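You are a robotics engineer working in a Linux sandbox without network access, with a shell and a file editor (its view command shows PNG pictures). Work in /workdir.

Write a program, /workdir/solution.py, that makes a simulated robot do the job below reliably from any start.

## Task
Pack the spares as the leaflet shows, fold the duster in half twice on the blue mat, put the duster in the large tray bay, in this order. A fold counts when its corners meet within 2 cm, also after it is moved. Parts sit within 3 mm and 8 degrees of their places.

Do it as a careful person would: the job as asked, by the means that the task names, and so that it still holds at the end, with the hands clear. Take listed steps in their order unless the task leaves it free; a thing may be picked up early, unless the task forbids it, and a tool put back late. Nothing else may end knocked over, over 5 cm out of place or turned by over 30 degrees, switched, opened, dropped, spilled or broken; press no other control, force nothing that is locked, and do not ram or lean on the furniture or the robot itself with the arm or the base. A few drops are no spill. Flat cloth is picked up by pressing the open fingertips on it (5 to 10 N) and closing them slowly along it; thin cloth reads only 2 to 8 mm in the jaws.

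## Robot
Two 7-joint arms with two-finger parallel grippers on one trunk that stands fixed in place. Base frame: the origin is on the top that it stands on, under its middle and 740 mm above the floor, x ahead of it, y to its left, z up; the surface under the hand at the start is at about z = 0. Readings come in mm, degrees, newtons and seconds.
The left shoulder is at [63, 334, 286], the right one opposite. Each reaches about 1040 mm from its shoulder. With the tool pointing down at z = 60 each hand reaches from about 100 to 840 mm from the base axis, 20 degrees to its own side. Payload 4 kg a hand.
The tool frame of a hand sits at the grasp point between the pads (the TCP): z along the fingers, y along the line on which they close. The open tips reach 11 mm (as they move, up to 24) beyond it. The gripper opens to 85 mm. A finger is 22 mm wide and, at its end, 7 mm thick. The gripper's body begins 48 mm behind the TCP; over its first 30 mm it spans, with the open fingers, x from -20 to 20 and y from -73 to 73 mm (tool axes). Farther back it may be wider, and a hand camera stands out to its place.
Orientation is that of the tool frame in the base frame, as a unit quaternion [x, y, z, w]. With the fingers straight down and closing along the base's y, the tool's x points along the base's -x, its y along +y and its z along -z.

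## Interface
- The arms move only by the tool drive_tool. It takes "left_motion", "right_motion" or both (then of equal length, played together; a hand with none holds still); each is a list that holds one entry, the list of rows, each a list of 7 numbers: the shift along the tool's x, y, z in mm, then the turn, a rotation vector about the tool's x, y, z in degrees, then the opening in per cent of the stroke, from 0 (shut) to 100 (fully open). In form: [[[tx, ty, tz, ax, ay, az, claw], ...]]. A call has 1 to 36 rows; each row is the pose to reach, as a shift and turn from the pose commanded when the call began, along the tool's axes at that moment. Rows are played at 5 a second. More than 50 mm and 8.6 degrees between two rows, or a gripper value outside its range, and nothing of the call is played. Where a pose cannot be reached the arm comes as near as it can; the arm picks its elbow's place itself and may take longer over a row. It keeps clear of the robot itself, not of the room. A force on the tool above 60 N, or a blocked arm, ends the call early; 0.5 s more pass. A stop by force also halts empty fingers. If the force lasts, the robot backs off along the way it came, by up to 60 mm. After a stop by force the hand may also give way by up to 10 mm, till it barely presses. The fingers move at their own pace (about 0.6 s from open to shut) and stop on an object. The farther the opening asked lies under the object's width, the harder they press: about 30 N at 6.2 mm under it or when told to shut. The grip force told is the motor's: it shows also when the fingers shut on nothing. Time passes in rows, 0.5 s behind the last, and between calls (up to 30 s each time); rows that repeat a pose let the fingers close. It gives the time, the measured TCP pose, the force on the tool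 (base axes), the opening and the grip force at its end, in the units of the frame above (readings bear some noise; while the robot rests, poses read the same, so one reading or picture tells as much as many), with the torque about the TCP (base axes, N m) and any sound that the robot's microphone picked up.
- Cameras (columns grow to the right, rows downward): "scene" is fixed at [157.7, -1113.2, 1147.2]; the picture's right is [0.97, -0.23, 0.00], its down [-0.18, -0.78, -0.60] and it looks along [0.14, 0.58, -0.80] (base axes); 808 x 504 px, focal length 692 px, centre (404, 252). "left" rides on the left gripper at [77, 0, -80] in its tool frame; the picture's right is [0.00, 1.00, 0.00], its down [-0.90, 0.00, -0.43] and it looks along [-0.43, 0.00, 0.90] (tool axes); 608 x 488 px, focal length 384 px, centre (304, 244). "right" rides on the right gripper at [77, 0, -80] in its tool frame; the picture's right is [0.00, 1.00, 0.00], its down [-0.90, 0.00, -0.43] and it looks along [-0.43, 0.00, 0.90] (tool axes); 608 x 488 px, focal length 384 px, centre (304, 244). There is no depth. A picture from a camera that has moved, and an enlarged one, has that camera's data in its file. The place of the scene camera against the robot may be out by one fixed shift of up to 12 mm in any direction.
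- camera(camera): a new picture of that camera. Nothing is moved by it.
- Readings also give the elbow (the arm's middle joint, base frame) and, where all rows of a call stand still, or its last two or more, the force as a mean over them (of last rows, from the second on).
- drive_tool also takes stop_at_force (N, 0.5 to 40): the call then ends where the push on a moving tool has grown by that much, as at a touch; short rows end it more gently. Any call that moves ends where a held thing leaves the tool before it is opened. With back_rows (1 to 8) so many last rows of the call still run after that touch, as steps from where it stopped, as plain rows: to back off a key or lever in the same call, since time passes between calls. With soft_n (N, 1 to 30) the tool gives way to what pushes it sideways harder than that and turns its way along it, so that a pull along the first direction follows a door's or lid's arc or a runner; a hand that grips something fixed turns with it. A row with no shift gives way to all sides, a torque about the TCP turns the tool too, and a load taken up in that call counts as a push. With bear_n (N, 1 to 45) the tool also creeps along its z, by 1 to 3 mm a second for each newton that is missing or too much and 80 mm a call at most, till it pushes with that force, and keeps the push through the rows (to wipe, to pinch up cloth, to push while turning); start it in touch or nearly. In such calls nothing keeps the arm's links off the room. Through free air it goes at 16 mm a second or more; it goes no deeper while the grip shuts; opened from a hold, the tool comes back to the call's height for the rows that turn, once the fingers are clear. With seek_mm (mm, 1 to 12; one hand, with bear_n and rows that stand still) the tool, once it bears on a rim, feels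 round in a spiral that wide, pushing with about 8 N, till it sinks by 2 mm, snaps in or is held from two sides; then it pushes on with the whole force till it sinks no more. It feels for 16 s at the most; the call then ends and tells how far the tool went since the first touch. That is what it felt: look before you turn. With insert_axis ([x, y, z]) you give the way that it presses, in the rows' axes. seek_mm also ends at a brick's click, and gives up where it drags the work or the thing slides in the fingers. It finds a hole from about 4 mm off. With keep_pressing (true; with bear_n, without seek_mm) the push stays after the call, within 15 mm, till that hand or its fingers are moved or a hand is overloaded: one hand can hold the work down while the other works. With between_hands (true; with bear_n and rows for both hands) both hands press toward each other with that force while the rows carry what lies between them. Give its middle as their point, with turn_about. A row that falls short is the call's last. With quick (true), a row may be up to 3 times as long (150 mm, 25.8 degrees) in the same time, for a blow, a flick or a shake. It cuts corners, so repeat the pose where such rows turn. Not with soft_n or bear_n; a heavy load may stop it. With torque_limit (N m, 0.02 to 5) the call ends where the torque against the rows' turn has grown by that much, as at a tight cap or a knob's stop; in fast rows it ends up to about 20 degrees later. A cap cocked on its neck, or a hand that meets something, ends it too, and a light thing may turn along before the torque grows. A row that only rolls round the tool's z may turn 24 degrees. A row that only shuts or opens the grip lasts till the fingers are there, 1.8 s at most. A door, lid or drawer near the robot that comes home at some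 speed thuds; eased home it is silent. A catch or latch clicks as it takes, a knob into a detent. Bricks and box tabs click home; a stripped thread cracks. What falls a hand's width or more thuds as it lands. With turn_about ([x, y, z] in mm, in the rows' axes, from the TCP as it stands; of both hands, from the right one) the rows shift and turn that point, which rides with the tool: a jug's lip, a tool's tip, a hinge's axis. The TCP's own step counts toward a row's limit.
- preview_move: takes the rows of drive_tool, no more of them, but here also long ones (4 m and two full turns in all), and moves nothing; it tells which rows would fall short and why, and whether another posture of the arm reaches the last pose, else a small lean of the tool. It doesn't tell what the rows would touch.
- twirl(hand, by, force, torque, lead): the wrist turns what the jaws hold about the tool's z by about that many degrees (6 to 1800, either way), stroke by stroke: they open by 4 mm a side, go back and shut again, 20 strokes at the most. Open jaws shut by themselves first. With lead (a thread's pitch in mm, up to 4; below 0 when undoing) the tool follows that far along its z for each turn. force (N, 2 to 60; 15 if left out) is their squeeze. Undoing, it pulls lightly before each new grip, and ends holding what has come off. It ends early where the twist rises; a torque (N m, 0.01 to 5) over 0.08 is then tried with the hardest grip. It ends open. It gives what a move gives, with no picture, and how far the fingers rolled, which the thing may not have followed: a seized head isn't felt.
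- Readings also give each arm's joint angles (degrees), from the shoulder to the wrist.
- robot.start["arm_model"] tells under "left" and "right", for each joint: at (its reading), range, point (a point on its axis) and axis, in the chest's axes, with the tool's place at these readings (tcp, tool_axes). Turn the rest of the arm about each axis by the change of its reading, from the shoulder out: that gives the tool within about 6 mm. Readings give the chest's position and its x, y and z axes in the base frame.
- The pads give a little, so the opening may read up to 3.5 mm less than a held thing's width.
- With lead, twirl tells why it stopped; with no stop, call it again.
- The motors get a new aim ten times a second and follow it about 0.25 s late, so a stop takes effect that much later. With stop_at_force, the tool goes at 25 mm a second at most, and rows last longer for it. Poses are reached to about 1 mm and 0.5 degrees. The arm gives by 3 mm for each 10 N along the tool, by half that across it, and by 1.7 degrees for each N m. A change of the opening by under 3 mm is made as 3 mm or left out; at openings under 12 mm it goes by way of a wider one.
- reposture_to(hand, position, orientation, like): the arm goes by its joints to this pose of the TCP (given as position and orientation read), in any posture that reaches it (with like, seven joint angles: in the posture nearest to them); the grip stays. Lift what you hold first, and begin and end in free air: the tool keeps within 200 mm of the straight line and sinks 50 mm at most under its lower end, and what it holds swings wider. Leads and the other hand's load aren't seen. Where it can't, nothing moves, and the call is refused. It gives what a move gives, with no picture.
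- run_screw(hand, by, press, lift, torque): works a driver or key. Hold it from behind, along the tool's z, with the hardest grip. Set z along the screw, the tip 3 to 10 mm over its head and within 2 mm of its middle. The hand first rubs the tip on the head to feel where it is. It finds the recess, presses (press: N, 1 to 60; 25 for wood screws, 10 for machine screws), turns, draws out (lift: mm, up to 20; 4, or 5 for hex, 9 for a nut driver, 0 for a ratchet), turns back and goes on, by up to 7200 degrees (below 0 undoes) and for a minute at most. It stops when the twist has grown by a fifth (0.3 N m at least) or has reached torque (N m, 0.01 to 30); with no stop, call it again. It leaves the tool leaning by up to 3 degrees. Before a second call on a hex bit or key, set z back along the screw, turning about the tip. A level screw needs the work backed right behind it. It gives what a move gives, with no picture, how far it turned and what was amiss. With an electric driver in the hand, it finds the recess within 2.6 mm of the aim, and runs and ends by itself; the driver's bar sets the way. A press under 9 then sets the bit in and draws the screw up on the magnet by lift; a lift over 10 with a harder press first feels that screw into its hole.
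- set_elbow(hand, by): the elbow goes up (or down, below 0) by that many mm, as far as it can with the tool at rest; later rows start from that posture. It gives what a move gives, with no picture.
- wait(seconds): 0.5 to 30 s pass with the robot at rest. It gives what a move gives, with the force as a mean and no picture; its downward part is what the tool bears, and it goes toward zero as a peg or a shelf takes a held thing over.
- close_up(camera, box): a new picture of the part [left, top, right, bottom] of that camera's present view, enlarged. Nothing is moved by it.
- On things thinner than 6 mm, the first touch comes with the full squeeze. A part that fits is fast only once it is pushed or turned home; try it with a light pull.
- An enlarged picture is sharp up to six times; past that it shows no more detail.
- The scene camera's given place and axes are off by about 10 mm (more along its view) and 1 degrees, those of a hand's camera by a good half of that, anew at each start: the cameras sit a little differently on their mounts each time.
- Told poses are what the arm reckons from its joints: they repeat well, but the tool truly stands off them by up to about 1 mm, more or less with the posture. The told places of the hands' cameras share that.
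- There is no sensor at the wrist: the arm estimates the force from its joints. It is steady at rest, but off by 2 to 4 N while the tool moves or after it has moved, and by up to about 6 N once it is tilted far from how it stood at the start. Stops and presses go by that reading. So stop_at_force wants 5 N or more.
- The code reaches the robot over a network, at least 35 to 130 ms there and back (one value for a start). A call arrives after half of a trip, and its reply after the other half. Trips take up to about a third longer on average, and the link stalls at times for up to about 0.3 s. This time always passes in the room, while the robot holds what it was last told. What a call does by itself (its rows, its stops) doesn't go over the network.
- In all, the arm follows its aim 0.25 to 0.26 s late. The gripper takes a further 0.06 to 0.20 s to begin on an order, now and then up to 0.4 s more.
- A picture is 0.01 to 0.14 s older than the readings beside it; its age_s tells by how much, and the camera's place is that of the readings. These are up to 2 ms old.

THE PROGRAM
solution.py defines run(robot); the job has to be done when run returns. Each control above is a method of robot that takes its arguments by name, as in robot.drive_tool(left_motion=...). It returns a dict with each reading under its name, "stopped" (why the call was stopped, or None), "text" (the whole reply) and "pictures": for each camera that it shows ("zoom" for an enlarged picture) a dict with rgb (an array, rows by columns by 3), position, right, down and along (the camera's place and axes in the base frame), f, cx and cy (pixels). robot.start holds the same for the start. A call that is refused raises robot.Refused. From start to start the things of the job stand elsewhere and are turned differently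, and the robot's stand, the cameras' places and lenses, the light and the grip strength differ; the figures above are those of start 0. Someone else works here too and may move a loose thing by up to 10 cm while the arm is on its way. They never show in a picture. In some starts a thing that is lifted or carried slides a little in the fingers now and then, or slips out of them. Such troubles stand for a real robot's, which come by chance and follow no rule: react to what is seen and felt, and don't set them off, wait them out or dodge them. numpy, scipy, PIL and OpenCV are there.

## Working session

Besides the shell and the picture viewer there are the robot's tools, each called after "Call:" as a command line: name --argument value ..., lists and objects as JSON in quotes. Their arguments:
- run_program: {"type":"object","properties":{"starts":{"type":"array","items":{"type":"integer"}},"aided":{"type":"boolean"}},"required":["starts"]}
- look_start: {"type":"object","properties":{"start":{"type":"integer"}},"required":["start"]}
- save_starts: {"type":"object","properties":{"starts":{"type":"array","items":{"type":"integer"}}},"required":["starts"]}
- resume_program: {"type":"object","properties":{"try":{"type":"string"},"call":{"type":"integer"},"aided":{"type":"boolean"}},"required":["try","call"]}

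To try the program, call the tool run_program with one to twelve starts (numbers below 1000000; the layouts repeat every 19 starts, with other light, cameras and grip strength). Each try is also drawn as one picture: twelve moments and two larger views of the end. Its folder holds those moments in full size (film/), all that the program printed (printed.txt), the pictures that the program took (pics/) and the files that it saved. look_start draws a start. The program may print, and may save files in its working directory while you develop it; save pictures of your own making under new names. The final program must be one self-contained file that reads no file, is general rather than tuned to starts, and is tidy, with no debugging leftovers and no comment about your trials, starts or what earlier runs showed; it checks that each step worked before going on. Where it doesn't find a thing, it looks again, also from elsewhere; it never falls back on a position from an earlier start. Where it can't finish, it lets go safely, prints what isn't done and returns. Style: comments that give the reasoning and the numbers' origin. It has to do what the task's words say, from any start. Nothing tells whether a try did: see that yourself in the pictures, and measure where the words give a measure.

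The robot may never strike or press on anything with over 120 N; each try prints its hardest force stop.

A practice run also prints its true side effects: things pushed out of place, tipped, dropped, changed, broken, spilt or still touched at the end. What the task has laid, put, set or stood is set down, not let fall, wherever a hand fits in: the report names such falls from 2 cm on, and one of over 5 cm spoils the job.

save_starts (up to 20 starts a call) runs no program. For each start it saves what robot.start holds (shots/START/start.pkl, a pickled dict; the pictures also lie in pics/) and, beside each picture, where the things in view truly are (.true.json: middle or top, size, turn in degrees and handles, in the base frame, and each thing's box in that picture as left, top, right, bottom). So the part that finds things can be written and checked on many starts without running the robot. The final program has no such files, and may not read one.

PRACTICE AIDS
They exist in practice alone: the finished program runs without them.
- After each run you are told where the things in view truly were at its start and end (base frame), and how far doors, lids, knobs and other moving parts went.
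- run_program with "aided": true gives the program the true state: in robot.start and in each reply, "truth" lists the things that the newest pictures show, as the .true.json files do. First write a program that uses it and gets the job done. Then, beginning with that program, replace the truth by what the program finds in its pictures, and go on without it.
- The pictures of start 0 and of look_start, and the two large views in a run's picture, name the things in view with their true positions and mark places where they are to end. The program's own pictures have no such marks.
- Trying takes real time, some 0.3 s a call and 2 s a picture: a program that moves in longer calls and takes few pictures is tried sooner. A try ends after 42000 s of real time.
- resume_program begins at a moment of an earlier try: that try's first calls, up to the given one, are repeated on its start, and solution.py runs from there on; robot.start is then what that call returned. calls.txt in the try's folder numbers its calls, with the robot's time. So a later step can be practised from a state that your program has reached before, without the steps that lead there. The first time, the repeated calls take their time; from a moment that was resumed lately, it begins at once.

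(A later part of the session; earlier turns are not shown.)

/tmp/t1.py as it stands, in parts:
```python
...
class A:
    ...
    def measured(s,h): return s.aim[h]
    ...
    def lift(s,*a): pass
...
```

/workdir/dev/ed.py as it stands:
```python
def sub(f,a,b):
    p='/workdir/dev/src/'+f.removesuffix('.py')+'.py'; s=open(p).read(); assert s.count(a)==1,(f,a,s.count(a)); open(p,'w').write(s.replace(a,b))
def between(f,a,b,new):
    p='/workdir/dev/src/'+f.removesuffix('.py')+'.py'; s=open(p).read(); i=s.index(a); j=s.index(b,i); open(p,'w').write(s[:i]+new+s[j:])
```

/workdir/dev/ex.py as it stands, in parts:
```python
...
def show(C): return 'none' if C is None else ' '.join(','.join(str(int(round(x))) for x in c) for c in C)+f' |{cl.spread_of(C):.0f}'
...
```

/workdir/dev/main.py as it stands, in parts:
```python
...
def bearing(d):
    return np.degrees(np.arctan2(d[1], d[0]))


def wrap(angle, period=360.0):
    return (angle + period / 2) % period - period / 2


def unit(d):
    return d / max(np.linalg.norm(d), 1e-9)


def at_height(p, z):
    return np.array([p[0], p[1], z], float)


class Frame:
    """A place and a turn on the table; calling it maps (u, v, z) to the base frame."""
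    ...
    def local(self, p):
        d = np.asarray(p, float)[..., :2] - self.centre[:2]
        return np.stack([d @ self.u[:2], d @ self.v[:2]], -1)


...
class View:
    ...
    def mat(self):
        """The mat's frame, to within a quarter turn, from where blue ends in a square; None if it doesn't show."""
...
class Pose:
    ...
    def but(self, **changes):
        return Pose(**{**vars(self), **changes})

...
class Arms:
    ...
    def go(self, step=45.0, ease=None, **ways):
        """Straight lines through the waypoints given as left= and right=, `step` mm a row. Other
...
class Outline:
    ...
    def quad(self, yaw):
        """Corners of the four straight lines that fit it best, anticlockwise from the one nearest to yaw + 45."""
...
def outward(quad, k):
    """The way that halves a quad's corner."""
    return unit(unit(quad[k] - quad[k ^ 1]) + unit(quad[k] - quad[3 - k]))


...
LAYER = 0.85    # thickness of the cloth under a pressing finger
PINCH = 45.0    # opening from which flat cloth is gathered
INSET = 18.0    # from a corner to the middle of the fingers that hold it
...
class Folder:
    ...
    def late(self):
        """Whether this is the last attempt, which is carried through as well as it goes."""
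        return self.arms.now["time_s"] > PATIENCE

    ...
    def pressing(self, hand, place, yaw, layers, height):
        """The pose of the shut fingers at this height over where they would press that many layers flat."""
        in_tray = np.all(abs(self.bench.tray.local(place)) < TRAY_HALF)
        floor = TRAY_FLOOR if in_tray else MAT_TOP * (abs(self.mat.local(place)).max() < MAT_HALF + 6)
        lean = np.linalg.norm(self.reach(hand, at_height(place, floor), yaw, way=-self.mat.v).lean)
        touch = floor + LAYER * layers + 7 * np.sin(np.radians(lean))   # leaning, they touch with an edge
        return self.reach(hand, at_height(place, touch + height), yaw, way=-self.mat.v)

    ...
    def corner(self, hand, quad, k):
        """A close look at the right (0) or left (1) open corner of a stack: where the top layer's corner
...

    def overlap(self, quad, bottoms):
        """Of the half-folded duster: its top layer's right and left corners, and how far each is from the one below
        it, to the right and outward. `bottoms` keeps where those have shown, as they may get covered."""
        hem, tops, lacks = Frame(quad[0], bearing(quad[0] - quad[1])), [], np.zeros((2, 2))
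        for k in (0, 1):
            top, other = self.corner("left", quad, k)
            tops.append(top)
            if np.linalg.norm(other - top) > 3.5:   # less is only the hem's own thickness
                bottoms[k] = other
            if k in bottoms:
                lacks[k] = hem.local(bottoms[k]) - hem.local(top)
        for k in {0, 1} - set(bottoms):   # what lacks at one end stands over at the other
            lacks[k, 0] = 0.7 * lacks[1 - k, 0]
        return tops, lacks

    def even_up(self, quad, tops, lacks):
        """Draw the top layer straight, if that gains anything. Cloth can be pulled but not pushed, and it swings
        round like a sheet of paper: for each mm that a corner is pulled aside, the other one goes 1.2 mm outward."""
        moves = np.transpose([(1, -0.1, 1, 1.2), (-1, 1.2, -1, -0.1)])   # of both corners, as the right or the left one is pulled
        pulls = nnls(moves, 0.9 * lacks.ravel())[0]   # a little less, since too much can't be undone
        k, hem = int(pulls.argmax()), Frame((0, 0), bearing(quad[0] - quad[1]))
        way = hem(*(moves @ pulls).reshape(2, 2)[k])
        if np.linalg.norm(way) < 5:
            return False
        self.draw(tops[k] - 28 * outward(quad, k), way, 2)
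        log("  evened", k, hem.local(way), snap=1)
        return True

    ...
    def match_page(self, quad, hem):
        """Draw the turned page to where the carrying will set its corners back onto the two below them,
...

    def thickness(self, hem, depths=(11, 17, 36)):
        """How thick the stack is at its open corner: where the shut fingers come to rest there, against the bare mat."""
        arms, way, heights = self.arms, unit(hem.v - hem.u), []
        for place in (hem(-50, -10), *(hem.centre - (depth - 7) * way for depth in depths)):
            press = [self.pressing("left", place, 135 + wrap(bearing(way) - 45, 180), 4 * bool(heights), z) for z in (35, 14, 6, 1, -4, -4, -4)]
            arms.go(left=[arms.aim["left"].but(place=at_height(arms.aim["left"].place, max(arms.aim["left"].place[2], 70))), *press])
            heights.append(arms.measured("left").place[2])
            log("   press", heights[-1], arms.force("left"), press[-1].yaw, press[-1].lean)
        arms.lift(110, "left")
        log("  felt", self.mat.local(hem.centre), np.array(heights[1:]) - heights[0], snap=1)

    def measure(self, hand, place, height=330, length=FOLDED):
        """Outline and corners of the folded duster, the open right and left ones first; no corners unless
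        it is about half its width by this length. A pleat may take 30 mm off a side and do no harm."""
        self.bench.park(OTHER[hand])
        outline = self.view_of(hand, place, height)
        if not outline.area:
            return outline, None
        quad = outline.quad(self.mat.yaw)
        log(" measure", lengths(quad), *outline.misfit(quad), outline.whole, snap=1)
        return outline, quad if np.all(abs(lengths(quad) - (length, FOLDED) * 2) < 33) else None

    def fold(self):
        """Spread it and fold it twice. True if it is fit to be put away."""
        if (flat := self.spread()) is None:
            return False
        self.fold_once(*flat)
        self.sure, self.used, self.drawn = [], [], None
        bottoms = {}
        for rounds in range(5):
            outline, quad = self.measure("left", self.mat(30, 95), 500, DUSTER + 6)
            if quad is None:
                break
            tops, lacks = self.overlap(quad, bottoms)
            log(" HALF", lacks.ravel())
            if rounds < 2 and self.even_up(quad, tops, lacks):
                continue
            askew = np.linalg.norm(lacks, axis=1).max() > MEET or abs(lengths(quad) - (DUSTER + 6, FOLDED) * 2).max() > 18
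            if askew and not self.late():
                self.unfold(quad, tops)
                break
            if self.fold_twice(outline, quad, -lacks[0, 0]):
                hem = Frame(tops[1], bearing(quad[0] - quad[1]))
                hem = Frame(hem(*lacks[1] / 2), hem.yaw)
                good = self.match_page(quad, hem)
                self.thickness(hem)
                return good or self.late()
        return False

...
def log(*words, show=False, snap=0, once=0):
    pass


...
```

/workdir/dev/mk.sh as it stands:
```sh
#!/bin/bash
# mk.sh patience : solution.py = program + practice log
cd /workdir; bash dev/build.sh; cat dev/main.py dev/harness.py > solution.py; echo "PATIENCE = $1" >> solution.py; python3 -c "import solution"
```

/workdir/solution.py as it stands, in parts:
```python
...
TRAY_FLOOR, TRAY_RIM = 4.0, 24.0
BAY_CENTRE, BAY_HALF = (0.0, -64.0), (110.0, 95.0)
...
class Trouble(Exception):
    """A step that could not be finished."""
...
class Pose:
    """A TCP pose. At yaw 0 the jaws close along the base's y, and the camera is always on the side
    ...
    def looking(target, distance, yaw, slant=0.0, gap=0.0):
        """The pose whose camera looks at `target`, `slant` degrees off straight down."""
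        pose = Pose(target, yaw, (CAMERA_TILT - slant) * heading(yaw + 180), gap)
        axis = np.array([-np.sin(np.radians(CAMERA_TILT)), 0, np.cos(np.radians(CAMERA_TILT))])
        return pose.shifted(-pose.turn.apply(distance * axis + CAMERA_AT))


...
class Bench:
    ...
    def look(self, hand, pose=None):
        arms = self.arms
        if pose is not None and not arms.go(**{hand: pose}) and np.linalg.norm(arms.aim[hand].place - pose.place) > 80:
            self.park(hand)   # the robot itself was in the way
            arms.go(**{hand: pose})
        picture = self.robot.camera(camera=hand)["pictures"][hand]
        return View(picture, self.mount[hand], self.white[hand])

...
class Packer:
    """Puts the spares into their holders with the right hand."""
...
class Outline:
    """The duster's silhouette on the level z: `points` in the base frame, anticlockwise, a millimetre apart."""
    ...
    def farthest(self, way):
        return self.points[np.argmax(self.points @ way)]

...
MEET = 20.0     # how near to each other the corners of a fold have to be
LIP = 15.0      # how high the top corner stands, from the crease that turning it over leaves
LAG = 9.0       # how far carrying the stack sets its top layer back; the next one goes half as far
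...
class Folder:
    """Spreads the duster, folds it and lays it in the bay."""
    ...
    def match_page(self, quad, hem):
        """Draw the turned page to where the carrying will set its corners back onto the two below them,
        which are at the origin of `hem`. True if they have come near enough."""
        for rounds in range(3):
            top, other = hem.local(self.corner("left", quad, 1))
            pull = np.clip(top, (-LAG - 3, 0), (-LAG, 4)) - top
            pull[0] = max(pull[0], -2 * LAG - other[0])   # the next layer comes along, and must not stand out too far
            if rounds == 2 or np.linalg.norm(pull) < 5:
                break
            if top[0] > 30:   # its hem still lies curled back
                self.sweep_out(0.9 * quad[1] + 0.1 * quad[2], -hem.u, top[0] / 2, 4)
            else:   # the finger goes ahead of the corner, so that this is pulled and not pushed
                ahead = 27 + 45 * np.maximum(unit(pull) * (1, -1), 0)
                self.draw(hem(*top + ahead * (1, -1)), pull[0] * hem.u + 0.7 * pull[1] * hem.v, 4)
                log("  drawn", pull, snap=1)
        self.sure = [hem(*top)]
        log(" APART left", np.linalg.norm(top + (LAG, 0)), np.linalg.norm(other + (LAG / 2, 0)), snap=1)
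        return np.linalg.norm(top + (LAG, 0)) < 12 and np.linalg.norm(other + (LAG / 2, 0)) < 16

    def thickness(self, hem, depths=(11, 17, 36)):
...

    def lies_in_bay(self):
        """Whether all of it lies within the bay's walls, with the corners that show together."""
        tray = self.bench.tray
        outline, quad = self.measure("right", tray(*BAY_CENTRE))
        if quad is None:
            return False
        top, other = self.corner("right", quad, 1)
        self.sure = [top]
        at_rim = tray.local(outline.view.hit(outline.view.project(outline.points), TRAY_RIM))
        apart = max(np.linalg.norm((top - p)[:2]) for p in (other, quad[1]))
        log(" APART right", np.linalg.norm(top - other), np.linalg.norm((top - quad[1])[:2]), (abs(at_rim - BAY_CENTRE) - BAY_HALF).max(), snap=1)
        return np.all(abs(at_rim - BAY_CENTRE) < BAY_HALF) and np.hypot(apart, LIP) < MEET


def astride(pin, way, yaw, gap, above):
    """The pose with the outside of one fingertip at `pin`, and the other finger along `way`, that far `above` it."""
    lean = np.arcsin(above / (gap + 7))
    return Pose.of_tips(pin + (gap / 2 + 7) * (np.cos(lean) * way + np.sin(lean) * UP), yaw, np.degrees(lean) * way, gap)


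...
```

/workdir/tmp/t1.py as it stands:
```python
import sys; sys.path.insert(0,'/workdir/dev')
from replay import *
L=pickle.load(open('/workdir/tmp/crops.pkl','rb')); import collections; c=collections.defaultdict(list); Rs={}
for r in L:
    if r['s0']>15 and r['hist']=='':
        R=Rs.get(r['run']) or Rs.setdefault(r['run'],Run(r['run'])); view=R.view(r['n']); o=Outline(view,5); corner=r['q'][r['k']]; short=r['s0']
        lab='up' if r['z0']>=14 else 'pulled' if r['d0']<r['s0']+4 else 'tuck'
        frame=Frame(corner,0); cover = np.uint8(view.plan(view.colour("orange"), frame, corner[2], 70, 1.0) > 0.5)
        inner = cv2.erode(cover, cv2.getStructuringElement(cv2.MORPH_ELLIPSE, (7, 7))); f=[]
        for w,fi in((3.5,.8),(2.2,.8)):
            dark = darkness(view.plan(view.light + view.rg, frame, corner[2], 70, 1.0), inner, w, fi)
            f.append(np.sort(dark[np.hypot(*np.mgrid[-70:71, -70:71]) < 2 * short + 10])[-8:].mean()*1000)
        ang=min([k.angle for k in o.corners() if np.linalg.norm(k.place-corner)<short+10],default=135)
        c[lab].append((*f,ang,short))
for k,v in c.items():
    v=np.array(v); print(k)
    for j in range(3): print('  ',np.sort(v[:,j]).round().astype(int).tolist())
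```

```bash
cd /workdir && cp -r dev/src dev/src_ctx23
cat > /tmp/b3.py <<'EOF'
import glob,re,numpy as np
np.set_printoptions(precision=0,suppress=True)
def cs(l): return np.array([[float(x) for x in m] for m in re.findall(r'(-?\d+),(-?\d+),(-?\d+)',l)])
def vs(l): return [np.array([float(x) for x in m.split()]) for m in re.findall(r'\[([-\d. ]+ [-\d. ]+)\]',l)]
E=[]
for d in sorted(glob.glob('runs/198_*')+glob.glob('runs/199_*')):
    seen={};hid={};old={};tops=[None,None];
    for l in open(d+'/log.txt'):
        if ' turned ' in l or ' taken ' in l or 'unfold' in l: break
        if ' corner ' in l:
            k=int(l.split()[2]); q,t,o=vs(l); tops[k]=t; C=cs(l); 
            if k: q1=q
            if np.linalg.norm(t-o)>3.5: seen.setdefault(k,o); old[k]=o
            if k==1:
                for j in (0,1): hid.setdefault(j,tops[j]+0.7*(seen.get(1-j,tops[1-j])-tops[1-j])*(1,0))
                new=np.array([seen.get(j,hid[j])-tops[j] for j in (0,1)])
                ol=np.array([old[j]-tops[j] if j in old else (0,0) for j in (0,1)],float)
                for j in {0,1}-set(old): ol[j,0]=.7*ol[1-j,0]
                tr=np.array([C[0]-C[1],C[3]-C[2]])[:,:2]
    if tops[0] is None: continue
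    base=(C[2]+C[3])[:2]/2
    e=[q1-base,tops[1]+ol[1]/2-base,tops[1]+new[1]/2-base,(q1+tops[1]+new[1]/2)/2-base]; E.append(e)
    print(d[5:],'true',tr.ravel(),'old',ol.ravel(),'new',new.ravel(),'base err',*e)
E=np.array(E); print(np.round(np.median(E,0),1).tolist(), np.round(np.sqrt((E**2).mean(0)),1).tolist())
EOF
python3 /tmp/b3.py
```

```text
198_start44 true [ 5. -1.  3. -2.] old [ 5. -1.  4.  0.] new [ 5. -1.  4.  0.] base err [1. 6.] [3. 2.] [3. 2.] [2. 4.]
198_start45 true [ 9.  0.  5. -2.] old [8. 0. 6. 0.] new [ 7. -1.  9. -2.] base err [-4.  4.] [0. 2.] [2. 1.] [-1.  3.]
198_start46 true [ 8.  0.  3. -3.] old [ 8. -1.  6.  0.] new [ 8. -1.  6.  0.] base err [-8.  7.] [0. 2.] [0. 2.] [-4.  4.]
198_start47 true [  3. -10.   4.  -2.] old [0. 0. 0. 0.] new [0. 0. 0. 0.] base err [-6.  0.] [-4. -2.] [-4. -2.] [-5. -1.]
198_start48 true [ 6. -4.  5.  3.] old [ 6. -2.  6.  4.] new [ 6. -4.  5.  4.] base err [-5.  1.] [ 3. -2.] [ 2. -2.] [-2. -0.]
198_start49 true [-5. 13. -1.  2.] old [-5. 12. -0. -1.] new [-7. 12. -0. -4.] base err [-3.  7.] [-1. -3.] [-1. -4.] [-2.  1.]
198_start51 true [ 4. -4.  0. -1.] old [ 3. -4.  2.  0.] new [ 3. -4.  2.  0.] base err [-2.  3.] [ 0. -1.] [ 0. -1.] [-1.  1.]
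198_start52 true [ 7. -2.  7. -4.] old [ 4. -1.  3.  0.] new [ 4. -1.  3.  0.] base err [-4.  1.] [-2.  1.] [-2.  1.] [-3.  1.]
198_start53 true [ -3.   6. -10.   8.] old [-4.  6. -2. -3.] new [-5.  7. -2. -3.] base err [-7. 13.] [-4.  4.] [-4.  4.] [-5.  8.]
198_start54 true [ 3. -1.  1. -3.] old [0. 0. 0. 0.] new [0. 0. 0. 0.] base err [-2.  1.] [ 0. -1.] [ 0. -1.] [-1.  0.]
198_start55 true [-3. 11. -2.  0.] old [-4. 10. -1. -3.] new [-4. 10. -1. -3.] base err [-3.  3.] [-1. -1.] [-1. -1.] [-2.  1.]
199_start56 true [ 12. -14. -12.   1.] old [ 11. -16.  -6.   5.] new [ 11. -16.  -6.   5.] base err [-5. -4.] [-2. -6.] [-2. -6.] [-3. -5.]
199_start58 true [ 2. -4. -2. 12.] old [ 3. -2. -9.  6.] new [ 3. -2. -8.  5.] base err [-2.  9.] [5. 2.] [6. 2.] [2. 5.]
199_start59 true [  9. -26.  -7. -25.] old [-6.  0. -8. -1.] new [ -4. -26. -12. -25.] base err [-6. 13.] [ 4. 10.] [ 2. -2.] [-2.  5.]
199_start61 true [-2. -6.  1.  1.] old [0. 0. 0. 0.] new [0. 0. 0. 0.] base err [1. 1.] [ 3. -1.] [ 3. -1.] [2. 0.]
199_start62 true [-5. -4. -2. -4.] old [-3.  0. -4. -4.] new [2. 1. 5. 4.] base err [-6.  4.] [-3. -6.] [ 1. -1.] [-2.  2.]
199_start64 true [  2.  -5. -11. -23.] old [ 3. -9.  2.  0.] new [  3. -11.  13. -23.] base err [-3. 13.] [6. 6.] [11. -5.] [4. 4.]
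199_start65 true [ -3. -16.  -8.  -3.] old [ -7.   0. -11.  -3.] new [ -7.  -4. -10.  -3.] base err [-1.  2.] [ 4. -3.] [ 4. -3.] [ 2. -1.]
199_start66 true [ 11.  -3.   8. -12.] old [ 9. -2.  6.  0.] new [ 9. -2.  6.  0.] base err [ 0. 10.] [3. 6.] [3. 6.] [1. 8.]
199_start67 true [-15.   8.   5.   2.] old [-13.   8.   6.   3.] new [-12.   7.   7.  -2.] base err [-8.  1.] [-2.  0.] [-1. -2.] [-4. -0.]
[[-3.6, 3.8], [0.3, -0.2], [0.8, -1.1], [-1.7, 1.4]] [[4.5, 6.6], [3.0, 4.0], [3.6, 3.0], [2.9, 3.8]]
```

```bash
cd /workdir && cat > /tmp/e1.py <<'EOF'
import sys; sys.path.insert(0,'dev')
from ed import *
between('g_fold','    def overlap(self','    def even_up(', '''    def overlap(self, quad, seen, hidden):
        """Of the half-folded duster: its top layer's right and left corners, and how far each is from the one below
        it, to the right and outward. The lower ones stay put and may get covered, so they are kept from look
        to look: where they were first `seen`, or else where they must have been `hidden` at first."""
        hem, tops = Frame(quad[0], bearing(quad[0] - quad[1])), []
        for k in (0, 1):
            top, other = self.corner("left", quad, k)
            tops.append(top)
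            if np.linalg.norm(other - top) > 3.5:   # less is only the hem's own thickness
                seen.setdefault(k, other)
        for k, j in ((0, 1), (1, 0)):   # most of what lacks at one end stands over at the other
            hidden.setdefault(k, tops[k] + 0.7 * ((seen.get(j, tops[j]) - tops[j]) @ hem.u) * hem.u)
        return tops, hem.local([seen.get(k, hidden[k]) for k in (0, 1)]) - hem.local(tops)

''')
between('g_fold','    def thickness(self','    def measure(', '''    def evenly_stacked(self, hem):
        """Feel for the layers that don't show. The shut fingers press on the bare mat, just inside the open corner,
        which is at the origin of `hem`, and farther in. A corner that lies back lacks at the one place, and if
        it is folded back it adds to the other."""
        arms, way, heights = self.arms, unit(hem.v - hem.u), []
        for place in (hem(-50, -10), hem.centre - 7 * way, hem.centre - 29 * way):
            yaw, layers = 135 + wrap(bearing(way) - 45, 180), 4 * bool(heights)
            press = [self.pressing("left", place, yaw, layers, z) for z in (35, 14, 6, 1, -4, -4, -4)]
            here = arms.aim["left"]
            arms.go(left=[here.but(place=at_height(here.place, max(here.place[2], 70))), *press])
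            heights.append(arms.measured("left").place[2])
        arms.lift(110, "left")
        at_corner, inside = np.array(heights[1:]) - heights[0]
        log("  felt", self.mat.local(hem.centre), at_corner, inside, snap=1)
        return at_corner > STACK - 0.25 and inside < STACK + 0.15

''')
sub('g_fold','''        bottoms = {}
''','''        seen, hidden = {}, {}
''')
sub('g_fold','self.overlap(quad, bottoms)','self.overlap(quad, seen, hidden)')
sub('g_fold','''                good = self.match_page(quad, hem)
                self.thickness(hem)
                return good or self.late()
''','''                return self.match_page(quad, hem) and self.evenly_stacked(hem) or self.late()
''')
sub('g_fold','''PINCH = 45.0 ''','''STACK = 3.9     # what four layers raise a finger by, when it is sent to press them
PINCH = 45.0 ''')
EOF
python3 /tmp/e1.py && grep -h -E "press|felt" runs/199_*/log.txt | cut -c1-120 | head -50
```

```text
[158]    press 26.8 [-1.7  1.6 14.9] 181.16 [0. 0. 0.]
[159]    press 31 [-1.9  0.8 14.2] 181.16 [0. 0. 0.]
[160]    press 31.1 [-1.8  2.6 14.4] 181.16 [0. 0. 0.]
[161]    press 30.7 [-1.1  0.2 11.5] 181.16 [0. 0. 0.]
[163]   felt [-94.9 152.1] [4.2 4.3 3.9] -105,154,12 -104,163,12 -109,157,4 -99,159,4 |11
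[230]    press 27 [ 0.1  3.5 11.2] 177.17 [0. 0. 0.]
[231]    press 31.2 [-0.9  2.6  8.7] 177.17 [0. 0. 0.]
[232]    press 31 [ 0.3  2.3 10. ] 177.17 [0. 0. 0.]
[233]    press 30.5 [ 0.1  3.5 10.4] 177.17 [0. 0. 0.]
[235]   felt [-94.  152.1] [4.2 4.  3.5] -107,159,23 -111,164,7 -103,155,5 -100,156,4 |20
[214]    press 26.6 [ 1.4  1.2 14.7] 182.62 [0. 0. 0.]
[215]    press 29.9 [ 1.3  1.4 12.7] 182.62 [0. 0. 0.]
[216]    press 30.5 [-1.5  1.9 14.3] 182.62 [0. 0. 0.]
[217]    press 30.6 [-1.5  1.8 13.3] 182.62 [0. 0. 0.]
[219]   felt [-101.5  164.8] [3.3 3.9 4. ] -92,164,20 -119,168,16 -112,172,8 -109,142,4 |32
[155]    press 27.1 [-0.7 -0.2  9.6] 179.99 [0. 0. 0.]
[156]    press 31.1 [-0.8  0.3  8.8] 179.99 [0. 0. 0.]
[157]    press 31 [-2.  -0.2 10. ] 179.99 [0. 0. 0.]
[158]    press 30.7 [-1.5  1.9 10.2] 179.99 [0. 0. 0.]
[160]   felt [-104.6  156.6] [4.  3.9 3.6] -112,157,16 -115,162,9 -110,159,5 -108,158,4 |13
[165]    press 26.9 [-0.9  1.3 11.9] 179.72 [0. 0. 0.]
[166]    press 30.7 [-0.1  2.2 12.2] 179.72 [0. 0. 0.]
[167]    press 31 [-0.1  1.5 13.4] 179.72 [0. 0. 0.]
[168]    press 30.2 [-2.2  3.1 12.5] 179.72 [0. 0. 0.]
[170]   felt [-92.1 148.3] [3.8 4.1 3.3] -106,156,12 -107,161,4 -92,159,5 -94,155,4 |16
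[172]    press 26.8 [-1.6  0.5  9.2] 171.52 [0. 0. 0.]
[173]    press 30.3 [-1.7 -0.5  7.5] 171.52 [0. 0. 0.]
[174]    press 30.3 [-2.7  1.1  8.2] 171.52 [0. 0. 0.]
[175]    press 30.2 [-4.4  0.6 10.2] 171.52 [0. 0. 0.]
[177]   felt [-83.2 175.7] [3.5 3.5 3.4] -97,184,14 -105,192,6 -84,185,5 -95,158,4 |36
[173]    press 27 [-2.2  2.4 12. ] 179.64 [0. 0. 0.]
[174]    press 30.9 [-2.4  0.4  9.4] 179.64 [0. 0. 0.]
[175]    press 30.9 [-1.2  1.  10.9] 179.64 [0. 0. 0.]
[176]    press 30.7 [-1.6  1.3 10.1] 179.64 [0. 0. 0.]
[178]   felt [-100.1  151.7] [3.9 3.9 3.7] -106,153,23 -114,163,14 -116,156,12 -108,153,4 |19
[190]    press 27 [ 0.1  2.5 11.1] 176.46 [0. 0. 0.]
[191]    press 31 [-0.1  2.5 10.4] 176.46 [0. 0. 0.]
[192]    press 31.4 [ 0.1  2.8 10.6] 176.46 [0. 0. 0.]
[193]    press 31.1 [ 0.1  2.2 11.1] 176.46 [0. 0. 0.]
[195]   felt [-98.5 156.8] [4.  4.4 4.1] -109,158,20 -113,157,15 -108,159,4 -95,145,6 |24
[151]    press 26.8 [-0.1  0.8 12.6] 184 [0. 0. 0.]
[152]    press 30.2 [-1.7  0.1 11.3] 184 [0. 0. 0.]
[153]    press 30.8 [ 0.6  0.3 11.1] 184 [0. 0. 0.]
[154]    press 31.3 [ 0.3  0.7 13. ] 184 [0. 0. 0.]
[156]   felt [-116.2  153.1] [3.4 4.  4.5] -125,159,12 -110,154,6 -117,152,5 -112,154,4 |17
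```

```bash
cd /workdir && cat > /tmp/e2.py <<'EOF'
import sys; sys.path.insert(0,'dev')
from ed import *
sub('g_fold','hem.centre - 7 * way, hem.centre - 29 * way','hem.centre - 6 * way, hem.centre - 29 * way')
sub('g_fold','np.clip(top, (-LAG - 3, 0), (-LAG, 4))','np.clip(top, (-LAG - 2, 0), (-LAG + 1, 4))')
sub('g_fold','''        return np.linalg.norm(top + (LAG, 0)) < 12 and np.linalg.norm(other + (LAG / 2, 0)) < 16
''','''        # As they lie now and as they will. The top one stands up, and the two below may be some mm apart themselves.
        return np.all(np.linalg.norm([top, other, top + (LAG, 0), other + (LAG / 2, 0)], axis=1) < (18, 18, 12, 16))
''')
sub('g_fold','''    def lies_in_bay(self):''','''    def lip(self, top, way):
        """How high the corner over `top`, which points along `way`, stands from the crease that turning the page
        leaves. Seen from low behind, it shows that much farther out."""
        view = self.bench.look("right", Pose.looking(top, 280, self.yaw - 15, 52))
        outline = Outline(view, TRAY_FLOOR + 1)
        if not outline.area:
            return np.inf
        sight = at_height(outline.farthest(way) - view.place, 0)
        return (view.place[2] - TRAY_FLOOR) * (1 - (top - view.place) @ sight / (sight @ sight))

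    def lies_in_bay(self):''')
between('g_fold','''        log(" APART right"''','''

def astride''','''        lip = self.lip(top, outward(quad, 1))
        log(" APART right", np.linalg.norm(top - other), np.linalg.norm((top - quad[1])[:2]), lip, (abs(at_rim - BAY_CENTRE) - BAY_HALF).max(), snap=1)
        return np.all(abs(at_rim - BAY_CENTRE) < BAY_HALF) and np.hypot(apart, max(lip, LIP)) < MEET
''')
sub('g_fold','LIP = 15.0      # how high the top corner stands, from the crease that turning it over leaves','LIP = 13.0      # the least height that is allowed for at the top corner')
EOF
python3 /tmp/e2.py && cat > dev/once.py <<'EOF'


# practice: with the aid, cloth only and at least two attempts
_run, _survey, _in_bay = run, Folder.survey, Folder.lies_in_bay


def _short_survey(s, *a):
    if s.arms.now["time_s"] > 1000:
        raise Trouble("practice limit")
    return _survey(s, *a)


def _again(s):
    ok = _in_bay(s)
    log(" VERDICT", ok, round(s.arms.now["time_s"]))
    return ok and s.arms.now["time_s"] > 700


def run(robot):
    if "truth" in robot.start:
        Packer.survey = Packer.pack_all = lambda s: None
        Packer.misplaced = lambda s: []
        Folder.survey, Folder.lies_in_bay = _short_survey, _again
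    _run(robot)
EOF
bash dev/mk.sh 7200 && cat dev/once.py >> solution.py && python3 -c "import solution" && cat /tmp/t1.py && sed -n 195,206p runs/199_start61/calls.txt; tail -8 runs/199_start61/log.txt | cut -c1-140; grep -E "HALF|measure" runs/199_start61/log.txt | cut -c1-100
```

```text
import sys,glob; sys.path.insert(0,'/workdir/dev')
from clip import *
import types
M.log=lambda *w,**k: print('   ',*w)
np.set_printoptions(precision=1,suppress=True)
for s in (44,47,48,54,55):
    d=f'/workdir/runs/198_start{s}'; m=pics(d); ks=[k for k in m if 'right' in m[k]][-3:]
    ks=[k for k in ks if k>max(m)-12]
    v,b,h=view(d,m[ks[0]]); v2,_,_=view(d,m[ks[-1]])
    B=types.SimpleNamespace(arms=types.SimpleNamespace(now={}),mat=M.Frame(*b['mat']),tray=M.Frame(*b['tray']),park=lambda h:None)
    q=[v,v2]; B.look=lambda h,p:q.pop(0)
    F=M.Folder(B); print(s,F.lies_in_bay())
# match_page with made-up corners
hem=M.Frame(B.mat(-105,157),B.mat.yaw); quad=np.array([B.mat(170,157,5),B.mat(-107,160,5),B.mat(-107,20,5),B.mat(170,20,5)])
for t,o in (((-24,2),(-25,1)),((4,-8),(0,0)),((-10,12),(-10,11)),((5,-3),(-15,2)),((45,-3),(0,0))):
    F.corner=lambda *a:(hem(*t),hem(*o)); F.draw=lambda s,w,l:print('draw',hem.local(s),hem.local(w+hem.centre),w); F.sweep_out=lambda *a:print('sweep',a)
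    print(t,o,F.match_page(quad,hem))
class A:
    aim={'left':M.Pose((200,50,200),270,gap=0.0)}
    def go(s,**k): print([ (np.round(B.mat.local(p.place)),round(p.place[2],1),round(p.yaw),p.gap) for p in k['left']][1::3])
    def measured(s,h): return s.aim[h]
    def force(s,h): return 0
    def lift(s,*a): pass
F.arms=A(); F.thickness(hem)
[173]   gate 4.8 119,30,11 110,34,5 115,31,6 115,30,4 |12
[174]   landed 4.8 119,30,11 110,34,5 115,31,6 115,30,4 |12
[177]   opened 296,1,17 285,4,12 289,3,8 287,2,5 |15
[181]   patted 296,1,17 285,4,12 289,3,8 287,2,5 |15
[183]  truth 285,4,12 289,3,8 287,2,5 296,1,17 |15
[183]  measure [137.7 137.5 131.8 137.1] [0.6 1.1 1.8 2.3] 2.62 True 296,1,17 285,4,12 289,3,8 287,2,5 |15
[185]   corner 1 [286.5   4.7] [295.8  -2.1] [286.9   2.2] 296,1,17 285,4,12 289,3,8 287,2,5 |15
[185]  APART right 9.89 11.59 -19.26 296,1,17 285,4,12 289,3,8 287,2,5 |15
[120]  measure [275.2 136.3 277.5 136.8] [3.9 2.1 0.9 0.2] 3.26 True 166,152,4 168,158,5 -108,157,14
[124]  HALF [0. 0. 0. 0.]
[162]  measure [137.6 141.1 140.9 138.4] [1.2 1.1 3.6 0.7] 2.55 True -112,157,16 -115,162,9 -110,159
[183]  measure [137.7 137.5 131.8 137.1] [0.6 1.1 1.8 2.3] 2.62 True 296,1,17 285,4,12 289,3,8 287,2
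```

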